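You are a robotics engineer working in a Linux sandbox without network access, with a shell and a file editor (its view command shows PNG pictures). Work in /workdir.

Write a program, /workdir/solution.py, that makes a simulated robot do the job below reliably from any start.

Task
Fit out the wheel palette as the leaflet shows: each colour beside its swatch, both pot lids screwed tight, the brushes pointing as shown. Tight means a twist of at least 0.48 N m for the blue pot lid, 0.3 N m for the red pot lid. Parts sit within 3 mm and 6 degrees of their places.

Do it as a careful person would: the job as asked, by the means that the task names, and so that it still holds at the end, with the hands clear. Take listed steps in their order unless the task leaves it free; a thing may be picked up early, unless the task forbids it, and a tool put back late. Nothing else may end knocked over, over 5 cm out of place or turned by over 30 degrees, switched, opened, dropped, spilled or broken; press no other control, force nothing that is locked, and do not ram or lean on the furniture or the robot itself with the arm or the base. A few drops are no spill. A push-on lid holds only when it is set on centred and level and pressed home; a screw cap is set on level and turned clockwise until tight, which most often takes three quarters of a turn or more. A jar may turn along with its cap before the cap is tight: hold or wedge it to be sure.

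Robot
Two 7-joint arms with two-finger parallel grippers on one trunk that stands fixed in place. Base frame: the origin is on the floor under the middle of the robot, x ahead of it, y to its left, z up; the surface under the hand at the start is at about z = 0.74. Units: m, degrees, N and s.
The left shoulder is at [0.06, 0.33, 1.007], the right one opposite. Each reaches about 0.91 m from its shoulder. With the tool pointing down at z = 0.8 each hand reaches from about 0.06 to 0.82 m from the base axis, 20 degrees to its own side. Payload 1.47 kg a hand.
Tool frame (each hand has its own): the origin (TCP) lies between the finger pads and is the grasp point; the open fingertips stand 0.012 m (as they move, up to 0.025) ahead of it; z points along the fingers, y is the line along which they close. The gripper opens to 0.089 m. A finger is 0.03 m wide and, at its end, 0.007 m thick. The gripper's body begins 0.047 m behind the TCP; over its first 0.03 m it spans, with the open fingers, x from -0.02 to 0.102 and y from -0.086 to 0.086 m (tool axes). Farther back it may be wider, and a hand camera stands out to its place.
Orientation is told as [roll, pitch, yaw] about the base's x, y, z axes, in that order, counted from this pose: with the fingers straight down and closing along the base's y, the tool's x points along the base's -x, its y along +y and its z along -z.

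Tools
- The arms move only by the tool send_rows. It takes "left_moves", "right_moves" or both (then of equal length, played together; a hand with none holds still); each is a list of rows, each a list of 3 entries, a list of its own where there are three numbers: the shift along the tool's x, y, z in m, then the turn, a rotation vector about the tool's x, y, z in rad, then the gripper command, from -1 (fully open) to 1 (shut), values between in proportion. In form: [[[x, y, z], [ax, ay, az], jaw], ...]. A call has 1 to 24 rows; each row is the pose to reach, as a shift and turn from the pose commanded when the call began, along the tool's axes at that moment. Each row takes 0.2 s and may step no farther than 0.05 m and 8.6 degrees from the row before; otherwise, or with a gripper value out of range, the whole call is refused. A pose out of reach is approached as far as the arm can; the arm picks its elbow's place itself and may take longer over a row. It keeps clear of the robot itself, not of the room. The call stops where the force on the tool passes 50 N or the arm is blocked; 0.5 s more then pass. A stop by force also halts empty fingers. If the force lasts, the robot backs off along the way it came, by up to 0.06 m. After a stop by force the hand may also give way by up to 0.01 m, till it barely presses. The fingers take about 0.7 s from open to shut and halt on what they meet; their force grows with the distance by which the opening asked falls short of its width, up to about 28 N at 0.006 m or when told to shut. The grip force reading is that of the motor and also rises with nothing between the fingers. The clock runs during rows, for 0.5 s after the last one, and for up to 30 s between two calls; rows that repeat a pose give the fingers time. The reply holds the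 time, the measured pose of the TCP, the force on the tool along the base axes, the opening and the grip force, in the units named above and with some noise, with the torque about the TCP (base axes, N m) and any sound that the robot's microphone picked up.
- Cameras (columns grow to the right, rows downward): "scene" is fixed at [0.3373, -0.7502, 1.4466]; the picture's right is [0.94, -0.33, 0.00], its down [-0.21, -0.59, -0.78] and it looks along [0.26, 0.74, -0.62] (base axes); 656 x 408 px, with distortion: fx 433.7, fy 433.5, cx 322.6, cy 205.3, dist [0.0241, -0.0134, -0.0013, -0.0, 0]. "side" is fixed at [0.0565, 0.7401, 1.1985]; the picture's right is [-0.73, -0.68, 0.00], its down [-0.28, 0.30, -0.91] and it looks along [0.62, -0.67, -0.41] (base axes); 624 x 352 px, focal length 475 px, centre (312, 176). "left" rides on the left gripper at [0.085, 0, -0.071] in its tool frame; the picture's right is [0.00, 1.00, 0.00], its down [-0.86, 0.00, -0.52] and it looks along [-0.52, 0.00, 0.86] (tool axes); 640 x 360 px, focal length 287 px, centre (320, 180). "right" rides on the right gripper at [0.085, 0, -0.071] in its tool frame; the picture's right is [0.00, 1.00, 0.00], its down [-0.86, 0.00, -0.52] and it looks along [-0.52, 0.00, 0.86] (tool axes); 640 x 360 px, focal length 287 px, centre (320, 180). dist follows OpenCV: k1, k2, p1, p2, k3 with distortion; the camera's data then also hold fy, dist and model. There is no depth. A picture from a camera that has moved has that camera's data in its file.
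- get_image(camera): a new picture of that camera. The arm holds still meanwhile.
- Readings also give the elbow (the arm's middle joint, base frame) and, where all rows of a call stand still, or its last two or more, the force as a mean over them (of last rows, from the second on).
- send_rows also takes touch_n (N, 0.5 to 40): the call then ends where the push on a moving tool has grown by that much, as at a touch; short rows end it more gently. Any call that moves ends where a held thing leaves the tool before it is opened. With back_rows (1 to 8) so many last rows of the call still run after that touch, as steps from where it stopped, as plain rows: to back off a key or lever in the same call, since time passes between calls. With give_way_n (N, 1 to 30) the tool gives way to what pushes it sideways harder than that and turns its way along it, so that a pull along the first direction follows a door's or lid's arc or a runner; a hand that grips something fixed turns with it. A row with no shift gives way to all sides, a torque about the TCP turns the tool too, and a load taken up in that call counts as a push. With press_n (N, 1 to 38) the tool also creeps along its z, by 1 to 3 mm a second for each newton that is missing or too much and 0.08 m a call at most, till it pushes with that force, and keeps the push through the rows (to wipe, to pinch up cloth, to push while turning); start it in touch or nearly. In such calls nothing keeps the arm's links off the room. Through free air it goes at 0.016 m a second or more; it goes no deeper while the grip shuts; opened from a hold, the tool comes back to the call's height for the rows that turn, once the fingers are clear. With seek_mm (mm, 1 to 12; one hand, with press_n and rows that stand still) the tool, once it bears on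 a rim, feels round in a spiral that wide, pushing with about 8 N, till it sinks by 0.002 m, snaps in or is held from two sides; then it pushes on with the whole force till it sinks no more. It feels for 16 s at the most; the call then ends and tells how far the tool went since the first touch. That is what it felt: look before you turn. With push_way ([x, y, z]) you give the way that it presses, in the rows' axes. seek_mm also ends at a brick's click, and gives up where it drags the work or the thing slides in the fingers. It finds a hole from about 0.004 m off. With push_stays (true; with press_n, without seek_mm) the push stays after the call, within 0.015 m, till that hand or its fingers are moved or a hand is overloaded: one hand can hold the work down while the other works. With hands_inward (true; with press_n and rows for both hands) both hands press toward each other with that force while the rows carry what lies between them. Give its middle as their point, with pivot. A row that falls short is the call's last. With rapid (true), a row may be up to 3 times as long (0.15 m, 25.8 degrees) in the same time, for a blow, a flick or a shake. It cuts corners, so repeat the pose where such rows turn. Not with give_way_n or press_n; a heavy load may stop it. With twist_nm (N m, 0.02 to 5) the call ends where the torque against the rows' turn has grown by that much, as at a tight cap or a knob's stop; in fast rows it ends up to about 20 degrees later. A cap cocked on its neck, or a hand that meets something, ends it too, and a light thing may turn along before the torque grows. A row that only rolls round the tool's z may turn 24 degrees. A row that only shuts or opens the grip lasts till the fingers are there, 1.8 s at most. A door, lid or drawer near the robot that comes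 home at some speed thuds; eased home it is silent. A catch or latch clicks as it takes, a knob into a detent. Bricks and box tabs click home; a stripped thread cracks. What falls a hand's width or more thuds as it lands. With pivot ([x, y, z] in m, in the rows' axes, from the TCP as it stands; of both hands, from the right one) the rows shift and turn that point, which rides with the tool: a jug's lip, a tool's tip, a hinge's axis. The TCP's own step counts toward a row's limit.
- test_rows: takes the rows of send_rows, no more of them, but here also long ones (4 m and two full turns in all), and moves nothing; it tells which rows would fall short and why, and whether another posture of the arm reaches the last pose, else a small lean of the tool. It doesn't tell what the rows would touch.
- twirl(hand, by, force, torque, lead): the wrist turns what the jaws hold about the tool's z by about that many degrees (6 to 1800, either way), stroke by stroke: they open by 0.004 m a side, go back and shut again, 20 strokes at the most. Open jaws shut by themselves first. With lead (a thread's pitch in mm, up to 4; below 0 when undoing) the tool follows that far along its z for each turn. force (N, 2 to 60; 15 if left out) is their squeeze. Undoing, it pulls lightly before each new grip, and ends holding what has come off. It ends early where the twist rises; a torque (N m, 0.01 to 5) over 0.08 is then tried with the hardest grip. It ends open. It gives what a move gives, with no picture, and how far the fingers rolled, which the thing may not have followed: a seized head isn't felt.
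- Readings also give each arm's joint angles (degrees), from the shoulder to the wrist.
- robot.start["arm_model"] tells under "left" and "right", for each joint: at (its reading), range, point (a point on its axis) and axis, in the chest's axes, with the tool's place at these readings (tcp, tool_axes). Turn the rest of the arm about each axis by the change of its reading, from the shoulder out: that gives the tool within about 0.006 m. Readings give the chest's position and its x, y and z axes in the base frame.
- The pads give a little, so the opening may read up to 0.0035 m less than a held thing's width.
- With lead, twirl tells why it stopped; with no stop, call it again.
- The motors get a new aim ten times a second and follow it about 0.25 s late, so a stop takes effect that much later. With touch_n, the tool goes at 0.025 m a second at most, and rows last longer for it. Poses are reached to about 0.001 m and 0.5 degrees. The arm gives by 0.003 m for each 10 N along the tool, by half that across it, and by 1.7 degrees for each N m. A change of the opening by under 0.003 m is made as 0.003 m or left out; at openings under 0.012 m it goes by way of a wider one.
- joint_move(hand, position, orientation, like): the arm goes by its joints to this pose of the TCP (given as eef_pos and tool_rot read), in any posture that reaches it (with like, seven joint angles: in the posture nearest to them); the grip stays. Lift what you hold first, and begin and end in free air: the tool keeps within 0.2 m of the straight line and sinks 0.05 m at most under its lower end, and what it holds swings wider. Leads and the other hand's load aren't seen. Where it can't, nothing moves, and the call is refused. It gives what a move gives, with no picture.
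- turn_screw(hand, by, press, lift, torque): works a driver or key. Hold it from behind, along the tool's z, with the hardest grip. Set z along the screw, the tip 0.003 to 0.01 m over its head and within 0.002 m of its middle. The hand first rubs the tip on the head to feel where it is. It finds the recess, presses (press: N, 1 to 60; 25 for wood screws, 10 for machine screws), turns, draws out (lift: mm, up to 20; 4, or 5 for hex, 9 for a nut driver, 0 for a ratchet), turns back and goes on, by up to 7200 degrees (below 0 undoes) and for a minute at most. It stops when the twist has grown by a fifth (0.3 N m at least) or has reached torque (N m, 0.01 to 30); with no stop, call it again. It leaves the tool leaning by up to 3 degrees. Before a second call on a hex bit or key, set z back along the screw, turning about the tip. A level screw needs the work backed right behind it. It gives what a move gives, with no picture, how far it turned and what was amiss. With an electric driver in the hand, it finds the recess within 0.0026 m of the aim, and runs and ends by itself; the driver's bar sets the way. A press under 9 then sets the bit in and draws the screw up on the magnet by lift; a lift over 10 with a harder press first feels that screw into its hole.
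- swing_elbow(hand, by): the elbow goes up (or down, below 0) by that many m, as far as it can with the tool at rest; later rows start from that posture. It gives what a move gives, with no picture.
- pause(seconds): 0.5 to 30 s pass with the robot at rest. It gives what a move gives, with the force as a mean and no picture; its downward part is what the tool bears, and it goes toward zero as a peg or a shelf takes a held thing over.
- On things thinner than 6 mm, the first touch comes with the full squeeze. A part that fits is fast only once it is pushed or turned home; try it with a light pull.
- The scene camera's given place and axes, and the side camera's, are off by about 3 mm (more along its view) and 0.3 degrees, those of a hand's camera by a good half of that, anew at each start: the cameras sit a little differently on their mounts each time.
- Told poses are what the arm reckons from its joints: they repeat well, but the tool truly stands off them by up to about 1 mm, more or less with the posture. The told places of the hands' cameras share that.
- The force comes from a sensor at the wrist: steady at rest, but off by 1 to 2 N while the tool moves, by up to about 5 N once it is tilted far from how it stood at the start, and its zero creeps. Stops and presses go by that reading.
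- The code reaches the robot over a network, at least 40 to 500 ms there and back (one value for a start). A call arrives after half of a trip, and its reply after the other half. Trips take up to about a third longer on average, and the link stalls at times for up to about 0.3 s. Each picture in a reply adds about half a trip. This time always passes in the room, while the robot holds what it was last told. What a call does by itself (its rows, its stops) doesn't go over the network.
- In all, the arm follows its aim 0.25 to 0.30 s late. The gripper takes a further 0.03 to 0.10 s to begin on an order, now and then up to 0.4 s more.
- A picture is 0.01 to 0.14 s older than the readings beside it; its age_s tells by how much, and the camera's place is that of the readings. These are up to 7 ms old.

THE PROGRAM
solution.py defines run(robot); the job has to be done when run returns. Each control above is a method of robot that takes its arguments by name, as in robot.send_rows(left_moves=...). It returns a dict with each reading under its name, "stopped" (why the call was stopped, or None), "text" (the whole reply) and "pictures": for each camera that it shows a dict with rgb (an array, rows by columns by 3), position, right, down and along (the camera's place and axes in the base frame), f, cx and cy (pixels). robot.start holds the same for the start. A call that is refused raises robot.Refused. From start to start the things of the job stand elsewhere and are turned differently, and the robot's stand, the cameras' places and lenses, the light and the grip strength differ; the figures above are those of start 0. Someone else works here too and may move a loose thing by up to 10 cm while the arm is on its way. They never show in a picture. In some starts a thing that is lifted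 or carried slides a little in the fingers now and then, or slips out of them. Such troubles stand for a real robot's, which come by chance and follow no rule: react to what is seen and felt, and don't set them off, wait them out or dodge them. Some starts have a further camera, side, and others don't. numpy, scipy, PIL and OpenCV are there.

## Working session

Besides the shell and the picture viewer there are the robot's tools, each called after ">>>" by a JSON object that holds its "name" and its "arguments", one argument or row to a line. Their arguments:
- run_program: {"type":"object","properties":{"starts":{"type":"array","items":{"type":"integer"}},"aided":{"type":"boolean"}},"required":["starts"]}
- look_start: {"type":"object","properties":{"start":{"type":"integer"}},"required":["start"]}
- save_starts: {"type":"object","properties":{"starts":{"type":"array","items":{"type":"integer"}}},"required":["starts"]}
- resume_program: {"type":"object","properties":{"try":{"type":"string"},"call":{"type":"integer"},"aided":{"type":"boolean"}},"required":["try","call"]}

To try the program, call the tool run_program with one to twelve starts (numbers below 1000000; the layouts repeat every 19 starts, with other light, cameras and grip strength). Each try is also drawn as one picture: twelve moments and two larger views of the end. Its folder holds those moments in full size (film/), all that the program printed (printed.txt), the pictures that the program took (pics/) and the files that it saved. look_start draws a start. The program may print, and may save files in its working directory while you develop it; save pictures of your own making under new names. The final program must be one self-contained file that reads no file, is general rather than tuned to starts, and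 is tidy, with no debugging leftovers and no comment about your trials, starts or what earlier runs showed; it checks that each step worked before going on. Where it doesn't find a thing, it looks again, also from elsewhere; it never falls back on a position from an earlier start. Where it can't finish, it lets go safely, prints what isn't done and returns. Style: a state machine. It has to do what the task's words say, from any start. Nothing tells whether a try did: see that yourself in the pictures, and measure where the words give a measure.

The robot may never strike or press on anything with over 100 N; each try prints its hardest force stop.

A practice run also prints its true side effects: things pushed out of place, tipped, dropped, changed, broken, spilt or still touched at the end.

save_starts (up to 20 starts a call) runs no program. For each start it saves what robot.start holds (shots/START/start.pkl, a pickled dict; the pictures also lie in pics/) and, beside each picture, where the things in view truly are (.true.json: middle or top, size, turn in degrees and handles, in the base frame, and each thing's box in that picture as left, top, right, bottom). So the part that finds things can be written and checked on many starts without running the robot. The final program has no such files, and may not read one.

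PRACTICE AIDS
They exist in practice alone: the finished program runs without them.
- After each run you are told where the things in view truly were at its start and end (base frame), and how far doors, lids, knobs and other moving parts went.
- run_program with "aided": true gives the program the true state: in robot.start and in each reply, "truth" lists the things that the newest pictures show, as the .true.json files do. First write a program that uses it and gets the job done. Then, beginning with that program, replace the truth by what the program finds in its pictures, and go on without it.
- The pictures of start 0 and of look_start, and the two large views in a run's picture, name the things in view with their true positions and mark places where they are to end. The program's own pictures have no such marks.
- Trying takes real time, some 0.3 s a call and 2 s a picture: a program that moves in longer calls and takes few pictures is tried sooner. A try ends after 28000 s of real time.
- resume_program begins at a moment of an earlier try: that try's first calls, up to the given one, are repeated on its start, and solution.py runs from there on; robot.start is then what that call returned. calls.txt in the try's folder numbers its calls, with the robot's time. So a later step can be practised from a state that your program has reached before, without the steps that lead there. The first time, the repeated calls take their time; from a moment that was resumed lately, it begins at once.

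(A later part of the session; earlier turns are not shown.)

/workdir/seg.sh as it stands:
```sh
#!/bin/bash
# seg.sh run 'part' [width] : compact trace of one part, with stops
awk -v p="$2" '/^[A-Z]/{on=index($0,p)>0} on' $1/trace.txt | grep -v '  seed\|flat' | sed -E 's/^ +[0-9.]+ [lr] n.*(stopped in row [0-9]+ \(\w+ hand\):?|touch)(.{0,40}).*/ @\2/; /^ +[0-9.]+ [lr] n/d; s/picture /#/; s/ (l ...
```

```bash
cd /workdir && cat src/c_vision.py
```

```text
# ---------------------------------------------------------------------------- vision

LOCKED = 1e-7
MOUNT_SPREAD = (0.0015, 0.0015, 0.003, 0.15, 0.15, 0.15)
MARCH = np.geomspace(0.001, 0.08, 20)
OPEN_VIEW = Relief(0.0, [])
FINE = (4, 3, 3, 2, 1.5)      # how far the rounds of a fine fit look for edges, in pixels
CONVINCING = 0.65             # the score of a match that ends a search


class Lens:
    """What is learnt about a hand camera: the error of its mount and its colour cast."""

    def __init__(self):
        self.mount = np.eye(4)
        self.cast = None


class View:
    """A hand camera's picture, with the table as white and the fingers masked."""

    def __init__(self, picture, lens, tool, width):
        self.lens, self.tool = lens, tool
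        self.told = shift(*picture["position"])
        axes = np.column_stack([picture["right"], picture["down"], picture["along"]])
        self.told[:3, :3] = Rotation.from_matrix(axes).as_matrix()
        self.focal, self.centre = picture["f"], np.array([picture["cx"], picture["cy"]]) - 0.5

        rgb = picture["rgb"].astype(np.float32)
        grey = rgb.mean(axis=2)
        low, high = np.percentile(grey, (60, 90))
        white = np.median(rgb[(grey >= low) & (grey <= high)], axis=0)
        if lens.cast is None:
            lens.cast = white / white.mean()
        self.image = rgb / (lens.cast * white.mean())
        light = cv2.GaussianBlur(self.image ** 2.2, (0, 0), 0.7)
        level = 1.6 * cv2.blur(cv2.dilate(light, np.ones((9, 9), np.uint8)), (3, 3)) + 0.05
        self.slopes = [cv2.Sobel(light, -1, 1 - k, k, scale=0.125) / level for k in (0, 1)]

        self.clear = np.zeros(grey.shape, np.float32)
        self.clear[6:-6, 6:-6] = 1
        for side in (-1, 1):
            for section in ([(0, 0), (0.008, 0), (0.012, 0.036), (0, 0.036)],
                            [(0, 0.03), (0.012, 0.03), (0.04, 0.06), (0.05, 0.08), (-0.004, 0.08), (-0.004, 0.06)]):
                self.mask(apply(tool, [(x, side * (width / 2 + out), fingertip(width) - back)
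                                       for x in (-0.016, 0.016) for out, back in section]))

    def mask(self, points):
        """Leave out what lies behind the hull of these points."""
        outline = cv2.convexHull(np.round(self.project(points)).astype(np.int32))
        cv2.fillConvexPoly(self.clear, outline, 0)
        cv2.polylines(self.clear, [outline], True, 0, 6)

    @property
    def camera(self):
        return self.told @ self.lens.mount

    @property
    def eye(self):
        return self.camera[:3, 3]

    def project(self, points):
        local = apply(np.linalg.inv(self.camera), points)
        return self.focal * local[..., :2] / np.maximum(local[..., 2:], 1e-3) + self.centre

    @staticmethod
    def sample(image, pixels):
        pixels = np.atleast_2d(pixels).astype(np.float32)
        flat = pixels.ndim == 2
        values = cv2.remap(image, pixels[None] if flat else pixels, None, cv2.INTER_LINEAR)
        return values[0] if flat else values

    def shows(self, points):
        return self.sample(self.clear, self.project(points)) > 0.99

    def outline(self, edges_for, pose, relief, contains=None):
        """Those of a model's edges that nothing hides from this camera."""
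        eye = apply(np.linalg.inv(pose), self.eye)
        edges = edges_for(eye)
        sight = edges[:, None, :3] + unit(eye - edges[:, :3])[:, None] * MARCH[:, None]
        world = apply(pose, sight)
        aside = np.linalg.norm((world - world[:, :1])[..., :2], axis=2) > 1.2 * relief.CELL
        hidden = aside & (relief.height(world) > world[..., 2] + 0.0015)
        if contains:
            hidden |= contains(sight)
        return edges[~hidden.any(axis=1) & self.shows(apply(pose, edges[:, :3]))]

    def crossings(self, edges, pose):
        """The points of a model's edges, and the picture's directions across them."""
        points, tangents = apply(pose, edges[:, :3]), edges[:, 3:6] @ pose[:3, :3].T
        along = unit(self.project(points + 1e-5 * tangents) - self.project(points))
        return points, along[:, ::-1] * (1, -1)

    def strength(self, edges, probes, across):
        """How steeply the picture changes across each edge, at each of its probe pixels."""
        slope = sum(self.sample(self.slopes[k], probes) * across[:, k, None, None] for k in (0, 1))
        return np.sqrt(np.mean(slope ** 2, axis=2)) * (edges[:, 6:] * slope.sum(axis=2) >= 0)

    def match(self, edges, pose, reach):
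        """Look across each model edge, up to `reach` pixels, for an edge in the picture.

        Gives the model's points, their gradients (pixels across the edge for each metre
        that they move), the offsets found in pixels and how distinct those edges are.
        """
        points, across = self.crossings(edges, pose)
        pixels, across = self.project(points)[:, None], across[:, None]
        gradients = dot(self.project(points[:, None] + 1e-5 * np.eye(3)) - pixels, across) / 1e-5
        offsets = np.arange(-reach - 0.5, reach + 0.6, 0.5)
        strength = self.strength(edges, pixels + offsets[:, None] * across, across[:, 0])
        before, here, after = strength[:, :-2], strength[:, 1:-1], strength[:, 2:]
        distinct = distinctness(here) * (here > before) * (here >= after)
        merit = distinct * here ** 0.3 * np.exp(-0.7 * (offsets[1:-1] / reach) ** 2)
        best = np.arange(len(edges)), merit.argmax(axis=1)
        between = 0.25 * (after - before) / np.maximum(2 * here - before - after, 1e-6)
        return points, gradients, offsets[1:-1][best[1]] + np.clip(between[best], -0.25, 0.25), distinct[best]


def distinctness(strength):
    return strength ** 2 / (strength ** 2 + 0.03 ** 2)


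def moments(gradients, levers):
    """Rows that take a shift and a turn in degrees to the pixels by which the edges move."""
    return np.hstack([gradients, np.radians(np.cross(levers, gradients))])


def trust(offsets, distinct, reach):
    """Robust weights of matched edges."""
    return distinct / (1 + (offsets / (0.3 * reach)) ** 2) / reach ** 2


def support(offsets, distinct):
    """The share of an outline that the picture bears out."""
    return float(np.mean(distinct * np.exp(-0.5 * (offsets / 0.9) ** 2))) if len(offsets) else 0.0


def on_level(slide, spin):
    """The spread of a pose that can only slide and spin on a level surface."""
    return slide, slide, LOCKED, LOCKED, LOCKED, spin


def fit(edges_for, pose, views, relief, spread, reaches, contains=None, middle=(0, 0, 0), axes=np.eye(4), focus=np.inf):
    """Fit a model's edges to the pictures; gives its pose and the support for it.

    `spread` is how far the pose may be off, as shifts along and turns about `axes`.
    Edges count less where they lie farther than `focus` from the point `middle`.
    """
    anchor = shift(*apply(pose, middle))
    anchor[:3, :3] = axes[:3, :3]
    relative, change = np.linalg.inv(anchor) @ pose, np.zeros(6)
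    stiffness = np.diag(np.asarray(spread, float) ** -2.0)
    for count, reach in enumerate(reaches):
        if count % 3 == 0:
            outlines = [(view, view.outline(edges_for, pose, relief, contains)) for view in views]
            outlines = [(view, edges) for view, edges in outlines if len(edges) > 8]
        if not outlines:
            return pose, 0.0
        matches = [view.match(edges, pose, reach) for view, edges in outlines]
        points, gradients, offsets, distinct = map(np.concatenate, zip(*matches))
        levers = points - apply(pose, middle)
        rows = moments(gradients @ axes[:3, :3], levers @ axes[:3, :3])
        nearness = 1 / (1 + dot(levers, levers) / focus ** 2)
        step = np.zeros(6)
        for _ in range(3):
            weighted = rows.T * nearness * trust(offsets - rows @ step, distinct, reach)
            step = np.linalg.solve(weighted @ rows + stiffness, weighted @ offsets - stiffness @ change)
        change += step
        pose = anchor @ shift(*change[:3]) @ turn(change[3:]) @ relative
    return pose, support(offsets - rows @ step, distinct)


def calibrate(palette, views, relief):
    """Fit the palette's pose and the mounts of both cameras together."""
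    lenses = list(dict.fromkeys(view.lens for view in views))
    spread = np.concatenate([(0.02, 0.02, 0.0005, LOCKED, LOCKED, 5)] + [MOUNT_SPREAD] * len(lenses))
    stiffness, start, change = np.diag(spread ** -2.0), palette, np.zeros(len(spread))
    for reach in (10, 8, 7, 6, 5, 4, 3, 2, 2, 1.5, 1.5):
        normal, pull = stiffness.copy(), -stiffness @ change
        for view in views:
            edges = view.outline(palette_edges, palette, relief)
            if len(edges) < 30:
                continue
            points, gradients, offsets, distinct = view.match(edges, palette, reach)
            rows, column = np.zeros((len(points), len(spread))), 6 + 6 * lenses.index(view.lens)
            rows[:, :6] = moments(gradients, points - palette[:3, 3])
            own = view.camera[:3, :3]
            rows[:, column:column + 6] = -moments(gradients @ own, (points - view.eye) @ own)
            weighted = rows.T * trust(offsets, distinct, reach)
            information, demand = weighted @ rows, weighted @ offsets
            # The arm stands a little off its told pose, differently in each picture.
            own = slice(column, column + 6)
            wobble = np.diag(np.repeat([0.0004, 0.05], 3) ** -2.0)
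            absorbed = information[:, own] @ np.linalg.inv(information[own, own] + wobble)
            normal += information - absorbed @ information[own]
            pull += demand - absorbed @ demand[own]
        change += np.linalg.solve(normal, pull)
        palette = shift(*change[:3]) @ about(start[:3, 3], turn(change[3:6])) @ start
        for lens, error in zip(lenses, change[6:].reshape(-1, 6)):
            lens.mount = shift(*error[:3]) @ turn(error[3:])
    return palette


def saturation(colour):
    return angle_between(np.asarray(colour), np.ones(3))


def colour_distance(colours, colour):
    """How far seen colours are from a known one, in spreads; light may vary much more than hue."""
    hue = angle_between(colours + 0.02, np.add(colour, 0.02))
    light = np.log((np.linalg.norm(colours, axis=-1) + 0.02) / np.linalg.norm(colour))
    return np.hypot(hue / (3.5 + 0.12 * saturation(colour)), (light + 0.1) / 0.35)


def likeness(colours, colour):
    return np.exp(-0.5 * (colour_distance(colours, colour) / 1.5) ** 2).astype(np.float32)


class Mosaic:
    """The pictures joined into one map of a level plane."""
    CELL = 0.002

    def __init__(self, views, z, low=(0.2, -0.8), high=(0.96, 0.62)):
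        xs, ys = (np.arange(first, last, self.CELL) for first, last in zip(low, high))
        self.points = grid(xs, ys, [z]).reshape(len(xs), len(ys), 3)
        total, weights = np.zeros(self.points.shape), np.full(self.points.shape[:2], 1e-9)
        for view in views:
            pixels, distance = view.project(self.points), np.linalg.norm(view.eye - self.points, axis=2)
            inside = view.sample(cv2.blur(view.clear, (15, 15)) * view.clear, pixels)
            weight = inside ** 4 * ((view.eye[2] - z) / distance) ** 8 * (0.3 / distance) ** 4
            total += weight[..., None] * view.sample(view.image, pixels)
            weights += weight
        self.seen = weights > 1e-4
        self.image = np.where(self.seen[..., None], total / weights[..., None], 1).astype(np.float32)

    def mean(self, values, offsets):
        """For each cell, the mean of the values at these offsets from it."""
        cells = np.round(offsets[:, :2] / self.CELL).astype(int)
        span = abs(cells).max()
        kernel = np.zeros((2 * span + 1,) * 2, np.float32)
        np.add.at(kernel, tuple((cells + span).T), 1 / len(cells))
        return cv2.filter2D(values, -1, kernel)

    def best_pose(self, score_at, yaws):
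        """The level pose that scores highest, given a map of scores for each yaw."""
        score, yaw = max(((score_at(turn(UP * yaw)), yaw) for yaw in yaws), key=lambda pair: pair[0].max())
        return shift(*self.points.reshape(-1, 3)[score.argmax()]) @ turn(UP * yaw), float(score.max())

    def peaks(self, score, allowed, count):
        """The cells of the highest local maxima."""
        score = (score * (allowed & self.seen)).astype(np.float32)
        cells = np.argwhere((score == cv2.dilate(score, np.ones((13, 13), np.uint8))) & (score > 0.005))
        return [tuple(cell) for cell in cells[np.argsort(-score[tuple(cells.T)])[:count]]]


def find_palette(views, z):
    """The palette's pose from the order of its swatches, or None."""
    mosaic = Mosaic(views, z)
    maps = {name: cv2.blur(likeness(mosaic.image, colour), (5, 5)) for name, colour in COLOURS.items()}

    def score_at(spin):
        steps = {name: np.round(apply(spin, 0.05 * heading(angle))[:2] / mosaic.CELL).astype(int)
                 for name, angle in WHEEL.items()}
        return sum(np.roll(maps[name], -step, axis=(0, 1)) for name, step in steps.items()) / len(maps)

    pose, score = mosaic.best_pose(score_at, np.arange(0, 360, 4))
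    pose, quality = fit(palette_edges, pose @ shift(*-HUB), views, OPEN_VIEW, on_level(0.01, 5), (8, 6, 5, 4, 3, 2))
    note('palette score', round(score, 2), round(quality, 2))  # dbg
    return pose if score > 0.55 or (score > 0.3 and quality > 0.3) else None


def find_mat(views, z, relief):
    """The mat's pose, from its green against the table."""
    mosaic = Mosaic(views, z)
    green = np.log(mosaic.image[..., 1] + 0.05) - np.log(mosaic.image[..., 0] + 0.05)
    green, border = np.clip(green, -0.05, 0.2), mat_edges(UP)
    inward = 0.008 * np.cross(UP, border[:, 3:6])

    def score_at(spin):
        return (mosaic.mean(green, apply(spin, border[:, :3] + inward))
                - mosaic.mean(green, apply(spin, border[:, :3] - inward)))

    pose = mosaic.best_pose(score_at, np.arange(-12, 13, 2))[0]
    return fit(mat_edges, pose, views, relief, on_level(0.01, 2), (8, 6, 4, 3, 2))[0]


def fit_part(shape, pose, views, relief, spread, reaches, axes=np.eye(4)):
    return fit(shape.edges, pose, views, relief, spread, reaches, shape.contains, shape.middle, axes)


def seen_colour(shape, pose, views):
    """The median colour of a part at this pose, or None if no picture shows it."""
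    points = apply(pose, shape.skin)
    colours = [colour for view in views for colour in view.sample(view.image, view.project(points))[view.shows(points)]]
    return np.median(colours, axis=0) if len(colours) > 3 else None


def best_views(views, point, count=4):
    """The pictures that show this point largest and from most nearly above."""
    showing = [view for view in views if view.shows(point + circle(0.012, count=4)).sum() > 2]
    return sorted(showing, key=lambda view: np.linalg.norm(view.eye - point) ** 2 / (view.eye - point)[2])[:count]


def tilt_of(shape, pose):
    """How far a part leans from the way in which it is fitted."""
    return abs(angle_between(pose[:3, 2], UP) - (90 if shape.lying else 0))
< truncated lines 307-328 >
...pe, np.log(cv2.GaussianBlur(mosaic.image, (0, 0), 0.6) + 0.12)
    slopes = [cv2.Sobel(tones, -1, k, 1 - k, scale=0.125) for k in (0, 1)]
    roundness = 0.0
    for outward in circle(1.0, count=16):
        strength = np.sqrt(np.mean((slopes[0] * outward[0] + slopes[1] * outward[1]) ** 2, axis=2))
        edge = cv2.dilate(distinctness(strength).astype(np.float32), np.ones((3, 3), np.uint8))
        roundness += mosaic.mean(edge, outward[None] * shape.radius) / 16
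    score = roundness ** 3 * mosaic.mean(likeness(mosaic.image, part.colour), shape.skin)
    return [shift(*mosaic.points[cell] - shape.middle) for cell in mosaic.peaks(score, allowed, 6)]


def bar_seeds(part, mosaic, allowed):
    """Rough poses of a brush, from a bar of its handle's colour."""
    like, handle = likeness(mosaic.image, part.colour), np.outer(np.linspace(-0.064, 0.064, 33), UP)
    spins = [turn(UP * yaw) @ turn((-90, 0, 0)) for yaw in range(0, 180, 4)]

    def score(spin):
        beside = [mosaic.mean(like, apply(spin, handle + (across, 0, 0))) for across in (-0.012, 0.012)]
        return mosaic.mean(like, apply(spin, handle)) - np.maximum(*beside)

    scores = np.array([score(spin) for spin in spins])
    return [shift(*mosaic.points[cell]) @ spins[scores[(..., *cell)].argmax()] @ shift(z=-HANDLE_MIDDLE)
            for cell in mosaic.peaks(scores.max(axis=0), allowed, 2)]


def scan(shape, pose, views, relief, shifts):
    """Of these shifts of a pose, the one that lays its outline on the most edges."""
    total = np.zeros(len(shifts))
    for view in views:
        edges = view.outline(shape.edges, pose, relief, shape.contains)[::2]
        if len(edges) > 4:
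            points, across = view.crossings(edges, pose)
            total += distinctness(view.strength(edges, view.project(points[:, None] + shifts), across)).sum(axis=0)
    return shift(*shifts[total.argmax()]) @ pose


def grounded(shape, pose, relief):
    """Whether a part with this pose is neither sunk into the ground nor afloat; a brush may lie on a rest."""
    points = apply(pose, shape.skin if shape.lying else np.vstack([shape.hull * (k, k, 1) for k in (0.9, 0.65)]))
    gaps = points[:, 2] - relief.height(points)
    return np.percentile(gaps, 12) > 0 if shape.lying else -0.005 < gaps.min() < 0.007


def rate(part, pose, views, relief, spread):
    """Fit a part near this pose; gives its pose and a score up to 1 for outline and colour."""
    shape = part.shape
    pose, quality = fit_part(shape, pose, views, relief, spread, (5, 4, 3, 3, 2, 1.5))
    colour = seen_colour(shape, pose, views)
    if colour is None or not grounded(shape, pose, relief):
        return pose, 0.0
    return pose, quality * float(likeness(colour, part.colour)) ** 0.3


def best_of(results):
    return max(results, key=lambda result: result[1])


def along_handle(part, seed, views, relief):
    """The pose near a rough one, level or sloping, along which all pictures show a bar of the handle's colour."""
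    frame = shift(*apply(seed, UP * HANDLE_MIDDLE)[:2], relief.floor) @ turn(UP * bearing(seed[:3, 2]))
    shares, cells = np.linspace(0, 1, 11), grid(np.arange(25), np.arange(30))
    points = apply(frame, grid(0.1 * shares - 0.05, 0.002 * np.arange(-12, 13), 0.002 * np.arange(30)))
    likes = [np.where(view.shows(points), likeness(view.sample(view.image, view.project(points)), part.colour), 0.3)
             for view in views]
    volume = np.exp(np.log(np.add(likes, 0.03)).mean(axis=0)) * (points[:, 2] > relief.height(points))
    volume = gaussian_filter(volume.reshape(11, 25, 30), (0, 1, 1))
    volume -= np.maximum(np.roll(volume, 6, axis=1), np.roll(volume, -6, axis=1)) / 2
    total = sum(section[tuple(np.round((1 - share) * cells[:, None] + share * cells).astype(int).T)].T
                for share, section in zip(shares, volume))
    first, last = points.reshape(11, -1, 3)[(0, -1), np.unravel_index(total.argmax(), total.shape)]
    way = turn(UP * (bearing(last - first) - 90)) @ turn((-angle_between(last - first, UP), 0, 0))
    return shift(*(first + last) / 2) @ way @ shift(z=-HANDLE_MIDDLE)


def match_brush(part, seed, views, relief):
    """Fit a brush near a rough pose, either way round."""
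    shape, line = part.shape, along_handle(part, seed, views, relief)
    shifts = grid(np.arange(-2, 3), np.arange(-2, 3), np.arange(-30, 31)) / 1000
    starts = [scan(shape, pose, views, relief, shifts @ pose[:3, :3].T) for pose in (line, shape.reversed(line))]
    return best_of(rate(part, start, views, relief, (0.01, 0.01, 0.01, 4, 4, 5)) for start in starts)


def match_round(part, seed, views, relief):
    """Fit a round part near a rough pose, level or else leaning."""
    shape, middle = part.shape, apply(seed, part.shape.middle)
    spin = 25 if shape.foot else LOCKED
    steps = np.arange(-0.7, 0.71, 0.07) * shape.radius * (1.5 if shape.foot else 1)
    ground = relief.height(middle + np.vstack([np.zeros(3), circle(shape.radius, count=12)]))
    heights = {ground[0], np.median(ground), ground.min(), ground.max()}
    if part.pot and part.pot.pose is not None and np.hypot(*(middle - part.pot.middle)[:2]) < shape.radius:
        heights.add(part.pot.pose[2, 3] + LID_LOOSE)
    level = levelled(shape, seed)
    starts = [scan(shape, resting(shape, level, z), views, relief, grid(steps, steps, [0.0])) for z in heights]
    flat = best_of(rate(part, turn_on_spot(shape, start, UP * yaw), views, relief, on_level(0.01, spin))
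                   for start in starts for yaw in ((0, 30, 60) if shape.foot else (0,)))
    steady = abs(relief.height(flat[0][:3, 3]) - apply(flat[0], shape.hull)[:, 2].min()) < 0.001
    if flat[1] > 0.6 and steady and np.ptp(ground) < 0.002:
        return flat

    leans = [rotation_of(seed @ np.linalg.inv(level))]
    leans += [*11 * heading(np.arange(0, 360, 45)), *22 * heading(np.arange(0, 360, 60))]
    if flat[1] < 0.45:
        leans += [*90 * heading(np.arange(0, 360, 30)), *55 * heading(np.arange(0, 360, 45))]
    base = shift(*middle - apply(flat[0], shape.middle)) @ flat[0]
    lowest = ground.min() if np.ptp(ground) < 0.03 else np.median(ground)
    shifts = grid(steps[2:-2:2], steps[2:-2:2], [0.0, 0.004])
    starts = [scan(shape, resting(shape, turn_on_spot(shape, base, lean), lowest), views[:2], relief, shifts)
              for lean in leans]
    spreads = [(0.01, 0.01, 0.004, 12, 12, 12 if tilt_of(shape, start) > 45 else spin) for start in starts]
    leaning = best_of(rate(part, start, views, relief, spread) for start, spread in zip(starts, spreads))
    note('      flat %.2f steady %d lean %.2f tilt %.0f' % (flat[1], steady, leaning[1], tilt_of(shape, leaning[0])))  # dbg
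    leans_clearly = 6 < tilt_of(shape, leaning[0]) < 174
    return leaning if leans_clearly and leaning[1] > flat[1] + 0.09 * steady else flat


def match_part(part, seed, views, relief):
    """The best pose of a part near a rough one, and its score; that is lower if just one picture shows it."""
    showing = best_views(views, apply(seed, part.shape.middle))
    if not showing:
        return seed, 0.0
    pose, score = (match_brush if part.shape.lying else match_round)(part, seed, showing, relief)
    return pose, score * (1.0 if len(best_views(showing, apply(pose, part.shape.middle))) > 1 else 0.7)


def find_part(world, part, views, low, high, on_plate, least):
    """The best match for a part within a rectangle of the table, if it scores this much; else None."""
    shape, relief = part.shape, world.relief(part)
    height = {CUP: 0.028, BRUSH: 0.032, POT: 0.024}.get(shape, 0.019)
    levels = [(height, 0.05 if shape.lying else 0.015)]     # of the part's top and, at most, of the ground there
    if on_plate:
        levels += [(height + PLATE_THICKNESS, 0.034), (0.011 if shape.lying else height + 0.03, np.inf)]
        levels += [(height + PLATE_THICKNESS + LID_LOOSE, np.inf)] * bool(part.pot)
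    found, score, hints = None, least, [] if part.hint is None else [part.hint]
    for top, highest in levels:
        mosaic = Mosaic(views, world.table + top, low, high)
        allowed = relief.height(mosaic.points, 0.0 if shape.lying else 0.006) < world.table + highest
        allowed &= mosaic.points[..., 0] < world.mat[0, 3] + MAT_HALF[0] + 0.08     # not behind the leaflet
        seeds, hints = (bar_seeds if shape.lying else round_seeds)(part, mosaic, allowed) + hints, []
        for seed in seeds:
            pose, quality = match_part(part, seed, views, relief)
            note('   seed', part.name, np.round(seed[:3, 3], 3), np.round(pose[:3, 3], 4), round(tilt_of(shape, pose)), round(quality, 2))  # dbg
            if quality > score and is_likeliest(world, part, pose, views):
                found, score = pose, quality
            if score > CONVINCING and not shape.lying:
                break
        if score > CONVINCING:
            break
    part.score = score  # dbg
    return found


def is_likeliest(world, part, pose, views):
    """Whether no other part of the same shape has a colour nearer to that seen at this pose."""
    colour = seen_colour(part.shape, pose, best_views(views, apply(pose, part.shape.middle)))
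    rivals = [other for other in world.parts if other.shape is part.shape]
    return colour is not None and min(rivals, key=lambda other: colour_distance(colour, other.colour)) is part


def track_palette(world, views, place=(0, 0, 0), focus=np.inf):
    """Bring the palette's pose up to date, best near a place on it; False if it isn't thereabouts."""
    empty = [part.place[:3, 3] for part in world.parts if part.shape is POT and not part.seated]
    edges_for, relief, best, score = partial(palette_edges, empty_sockets=empty), world.relief(), None, 0.35
    for spread, reaches in ((on_level(0.002, 0.3), ()), (on_level(0.01, 3), (14, 12, 10, 8, 6, 5))):
        pose, quality = fit(edges_for, world.palette, views, relief, spread, reaches + FINE, middle=place, focus=focus)
        note('   palette', round(quality, 2), np.round((apply(pose, place) - apply(world.palette, place))[:2] * 1e3, 1), round(bearing(pose[:3, 0]) - bearing(world.palette[:3, 0]), 2))  # dbg
        if quality > score:
            best, score = pose, quality + 0.1
        if quality > 0.55:
            break
    if best is not None:
        world.move_palette(best)
    return best is not None


def sight(world, part, pose, views):
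    """The part's pose if these pictures show it within 3 mm of this one; else None."""
    shape = part.shape
    spread = on_level(0.002, 3 if shape.foot or angle_between(pose[:3, 2], UP) > 45 else LOCKED)
    fitted, quality = fit_part(shape, pose, views, world.relief(part), spread, FINE)
    colour = seen_colour(shape, fitted, views)
    offset = np.linalg.norm(apply(fitted, shape.middle) - apply(pose, shape.middle))
    note('   sight', part.name, round(quality, 2), np.round((apply(fitted, shape.middle) - apply(pose, shape.middle))[:2] * 1e3, 1), colour if colour is None else round(float(colour_distance(colour, part.colour)), 1))  # dbg
    alike = colour is not None and colour_distance(colour, part.colour) < 3.5
    return fitted if alike and quality > 0.33 and offset < 0.003 else None


def update_parts(world, views, low, high, on_plate):
    """Within a rectangle of the table, look for the parts that are unknown or have left their poses."""
    def in_doubt(part):
        if part.pose is None:
            return True
        inside = np.all((low < part.middle[:2]) & (part.middle[:2] < high)) and not world.covered(part)
        showing = best_views(views, part.middle, 2)
        return bool(inside and showing) and sight(world, part, part.pose, showing) is None

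    keep_world(world, views, low, high, on_plate)  # dbg
    doubtful = [part for part in world.parts if in_doubt(part)]
    for part in doubtful:
        part.doubt()
    for part in sorted(doubtful, key=lambda part: (part.shape is CAKE, -saturation(part.colour), part.colour[0])):
        pose = find_part(world, part, views, low, high, on_plate, 0.5 if part.seated else 0.4)
        if pose is not None:
            world.put(part, pose, best_views(views, apply(pose, part.shape.middle)))
        note('   found', part.name, None if pose is None else (np.round(part.middle, 4), round(tilt_of(part.shape, pose)), round(part.score, 2), int(part.seated)))  # dbg


def fit_held(shape, expected, view, wobble):
    """The pose of a part in the fingers, which may have let it slide or turn between them."""
    across = unit(view.tool[:3, 1] * (1, 1, 0))
    axes = np.eye(4)
    axes[:3, :3] = np.column_stack([np.cross(across, UP), across, UP])
    spin, middle = 5 if shape.foot else LOCKED, apply(expected, shape.middle)
    kept = fit_part(shape, expected, [view], OPEN_VIEW, (0.002, 0.001, 0.0001, LOCKED, wobble, spin), FINE, axes)
    if shape.lying:
        note('   held', round(kept[1], 2), np.round((apply(kept[0], shape.middle) - middle) @ axes[:3, :3] * 1e3, 1))  # dbg
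        return kept[0]

    # Seen from straight above, a flat part shows neither its height nor its lean.
    ray = (middle - view.eye) / (view.eye - middle)[2]
    free = 1.0 if shape.foot or angle_between(ray, -UP) > 22 else LOCKED
    slides = grid(np.arange(-12, 13) / 1000, [0.0], free * np.arange(-12, 1) / 1000) @ axes[:3, :3].T
    leans = [turn_on_spot(shape, expected, free * lean * across) for lean in (-12, 0, 12)]
    spread = 0.004, 0.001, free * 0.004, LOCKED, free * 8, spin
    slid = best_of(fit_part(shape, scan(shape, lean, [view], OPEN_VIEW, slides), [view], OPEN_VIEW, spread, FINE, axes)
                   for lean in leans)
    note('   held', *[(round(q, 2), np.round((apply(p, shape.middle) - middle) @ axes[:3, :3] * 1e3, 1), np.round(rotation_of(p @ np.linalg.inv(expected)) @ axes[:3, :3], 1)[1:]) for p, q in (kept, slid)])  # dbg
    if slid[1] < kept[1] + (0.04 if shape.foot else 0.15):
        return kept[0]

    # One picture tells distance poorly: the part has sunk by no more than explains its shift in it.
    move = apply(slid[0], shape.middle) - middle
    level = move + move[2] * ray
    sunk = np.clip(-move[2], 0.0, max(0.0, -dot(level, ray) / (dot(ray[:2], ray[:2]) + 1e-9)))
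    return shift(*level + sunk * ray - move) @ slid[0]


def recess_contrast(part, pose, view):
    """How clearly the top face shows an inner wall near its far edge, in a slanting view."""
    shape = part.shape
    top = UP * shape.z[-1]
    eye = apply(np.linalg.inv(pose), view.eye) - top
    inward = shape.wall + np.arange(0.0035, -0.0006, -0.0002)
    points = top + (shape.radius - inward)[:, None, None] * heading(bearing(-eye) + np.arange(-35, 36, 5))
    colours = view.sample(view.image, view.project(apply(pose, points)))
    tones = np.log(colours @ unit(np.square(part.colour)) + 0.02).mean(axis=1)
    face = inward > shape.wall + 0.0014
    return float(abs(tones - np.polyval(np.polyfit(inward[face], tones[face], 1), inward))[~face].max())
```

```bash
cd /workdir && ./seg.sh runs/025_start44 'mixing cup' 200 | cut -c1-1500 | head -80; echo; ./seg.sh runs/025_start39 'red lid' 200 | cut -c1-1500 | head -80; cat crop.py
```

```text
APPROACH| #122| sight .48 -.4 .4 1.2| TRUTH . -.1 . t 180 0| plan right 0 13.8 35 55
ALIGN| #123| held .49 .3 .1 . -.8 -. .3 -. -.1 -. . -.| TRUTH .4 -.7 -.2 t 91 90
SEAT| @ the force on the tool changed by as muc| gap .0 .2 .4 -. 
SEARCH| #124| #125| #126| pal .8 .1 -.1 -.04| found .3945 .0281 .7655 90 .42 0
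APPROACH| #127| sight .59 -. -.1 1.5| TRUTH .5 . -.5 t 90 90| plan right 0 10.9 55 6
ALIGN| #128| held .5 .1 .2 . .5 -. .56 -.4 .3 1.5 -.4 -. | TRUTH .5 -.5 -.8 t 41 139
SEAT| @ the force on the tool changed by as muc| gap -1.0 .4 -.4 -. 
SEARCH| #129| #130| #131| pal .8 -.2 . .01| found .3844 .0488 .751 0 .42 0
EXAMINE| #132| sight .52 -.1 .4 .5| #133| sight .49 .4 -.4 .2| #134| sight .47 1. -.3 .4| recess .01 . .05 .11| TRUTH .4 .8 . t 0 180
APPROACH| #135| sight .3 -.1 .2 .5
SEARCH| #136| #137| #138| pal .8 .1 . .01| found .3845 .0488 .751 180 .58 0
APPROACH| #139| sight .3 -.2 . .5
SEARCH| #140| #141| #142| pal .82 .1 .3 -.01| found .3845 .049 .751 180 .58 0
APPROACH| #143| sight .3 -.1 -. .5
SEARCH| #144| #145| #146| pal .81 -.1 -.1 .03| found .3843 .0489 .751 180 .59 0
APPROACH| #147| sight .3 -.1 .1 .5
SEARCH| #148| #149| #150| pal .81 -.2 -.2 -.02| found .3845 .0489 .751 180 .58 0
APPROACH| #151| sight .3 -.3 -. .5
SEARCH| #152| #153| #154| pal .8 .1 -.2 .01| found .3845 .0487 .751 180 .57 0
APPROACH| #155| sight .32 -.4 .3 .5
SEARCH| #156| #157| #158| pal .81 -. .2 .01| found .3845 .0488 .751 180 .57 0
APPROACH| #159| sight .3 -.3 .2 .5
SEARCH| #160| #161| #162| pal .81 .5 .1 .0| found .3844 .0488 .751 180 .6 0
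APPROACH| #163| sight .31 . -. .4
SEARCH| #164| #165| #166| pal .82 -.1 .1 -.02| found .3845 .0489 .751 180 .59 0
APPROACH| #167| sight .31 -.4 .1 .5
SEARCH| #168| #169| #170| pal .8 -.2 -.3 .02| found .3844 .0487 .751 180 .58 0
APPROACH| #171| sight .33 -. .2 .5
SEARCH| #172| #173| #174| pal .81 .1 .3 -.01| found .3844 .0489 .751 180 .6 0
APPROACH| #175| sight .31 -.2 -.1 .5
SEARCH| #176| #177| #178| pal .82 -.2 -.2 .02| found .3844 .0489 .751 180 .58 0
APPROACH| #179| sight .3 -. .2 .5
SEARCH| #180| #181| #182| pal .81 -.1 -.1 .02| found .3844 .0488 .751 180 .57 0
APPROACH| #183| sight .32 .2 -.1 .4
SEARCH| #184| #185| #186| pal .8 .1 -.1 -.01| found .3844 .0488 .751 180 .58 0

APPROACH| #153| sight .62 .4 -1. 1.4| plan right 0 17.6 35 55
ALIGN| #154| held .78 -1.1 .4 -. -.2 -. .76 -1.1 .4 -. -. -.
SEAT| @ the force on the tool changed by as muc| gap -.4 -. -.1 .1
SEARCH| #155| #156| #157| pal .71 . -.8 -.02| found .6118 -.2705 .7709 91 .73 0
APPROACH| #158| sight .72 -.6 -.2 3.2| plan left 0 11.6 51 5
ALIGN| #159| held .76 -.2 . . -.1 . .92 1.2 .1 -1.6 -1.1 . 
SEAT| @ the force on the tool changed by as muc| gap -.6 .7 -.4 -.3
SEARCH| #160| #161| #162| found .3902 -.1377 .7462 0 .73 0
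EXAMINE| #163| sight .74 .7 -.1 2.0| #164| sight .77 .8 -. 1.2| #165| sight .78 .6 -.4 .4| recess .45 .55 .81 .11
APPROACH| #166| sight .72 -1.2 -.3 .5| plan left 0 17.3 35 55
ALIGN| #167| held .75 -.5 .2 -. .4 . .72 -.6 . -. -. -.
SEAT| @ the force on the tool changed by as muc| gap 1.3 -.1 -.2 -.4
SEARCH| #168| #169| #170| found .3887 -.245 .7631 90 .67 0
APPROACH
APPROACH
APPROACH
APPROACH
APPROACH
APPROACH
APPROACH
APPROACH
APPROACH
APPROACH
APPROACH
APPROACH
INSPECT| #171| #172| #173
FINISH|
"""python crop.py run:k:name ... : zoomed crops around the true place of a part (or x,y,z)"""
from ds import *
import sys
ims=[]; cache_={}
size=int([a[2:] for a in sys.argv if a.startswith('-s')][0]) if any(a.startswith('-s') for a in sys.argv) else 90
for a in sys.argv[1:]:
    if a.startswith('-'): continue
    run,ks,n=a.split(':'); run='runs/'+run.replace('_','_start')
    if run not in cache_: cache_[run]=load_run(run)
    get,ctx,L=cache_[run]
    for k in map(int,ks.split(',')):
        v=get(k)
        if ',' in n: c=np.array(eval(n)); lab=''
        else:
            t=[t for m,t in v.truth.items() if n in m][0]; c=np.array(t['centre']); lab=t['tilt']
        im=cv2.getRectSubPix(cv2.imread(v.file),(size,size),tuple(map(float,v.project(c)))); im=cv2.resize(im,(320,320),interpolation=cv2.INTER_CUBIC)
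        cv2.putText(im,f"{k} {ctx[k]} {lab}",(2,14),0,0.45,(0,255,255),1); ims.append(im)
cols=min(5,len(ims))
while len(ims)%cols: ims.append(ims[0]*0)
cv2.imwrite('v/m.png',np.vstack([np.hstack(ims[i:i+cols]) for i in range(0,len(ims),cols)]))
```

```bash
cd /workdir && grep -n "" runs/025_start39/trace.txt | sed -n '/#170/,$p' | head -60 | cut -c1-220; sed -n 300,332p src/c_vision.py; for s in 13 39 44; do grep -A12 "^EXAMINE black" runs/025_start$s/trace.txt | grep '#' | cut -c1-60| head -3; done
```

```text
    showing = [view for view in views if view.shows(point + circle(0.012, count=4)).sum() > 2]
    return sorted(showing, key=lambda view: np.linalg.norm(view.eye - point) ** 2 / (view.eye - point)[2])[:count]


def tilt_of(shape, pose):
    """How far a part leans from the way in which it is fitted."""
    return abs(angle_between(pose[:3, 2], UP) - (90 if shape.lying else 0))


def turn_on_spot(shape, pose, vector):
    """This pose, turned about the part's middle by a rotation vector in the base frame."""
    return about(apply(pose, shape.middle), turn(vector)) @ pose


def levelled(shape, pose):
    """This pose with its axis upright; a part that is known to be upside down stays so."""
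    axis = pose[:3, 2]
    upright = -UP if shape.mouth and axis[2] < -0.7 else UP
    return turn_on_spot(shape, pose, unit(np.cross(axis, upright)) * angle_between(axis, upright))


def resting(shape, pose, floor):
    """This pose, moved up or down until its lowest point is at the floor's height."""
    return raised(pose, floor - apply(pose, shape.hull)[:, 2].min())


def round_seeds(part, mosaic, allowed):
    """Rough poses at which the mosaic has a round outline of the part's size about its colour."""
    shape, tones = part.shape, np.log(cv2.GaussianBlur(mosaic.image, (0, 0), 0.6) + 0.12)
    slopes = [cv2.Sobel(tones, -1, k, 1 - k, scale=0.125) for k in (0, 1)]
    roundness = 0.0
    for outward in circle(1.0, count=16):
        strength = np.sqrt(np.mean((slopes[0] * outward[0] + slopes[1] * outward[1]) ** 2, axis=2))
```

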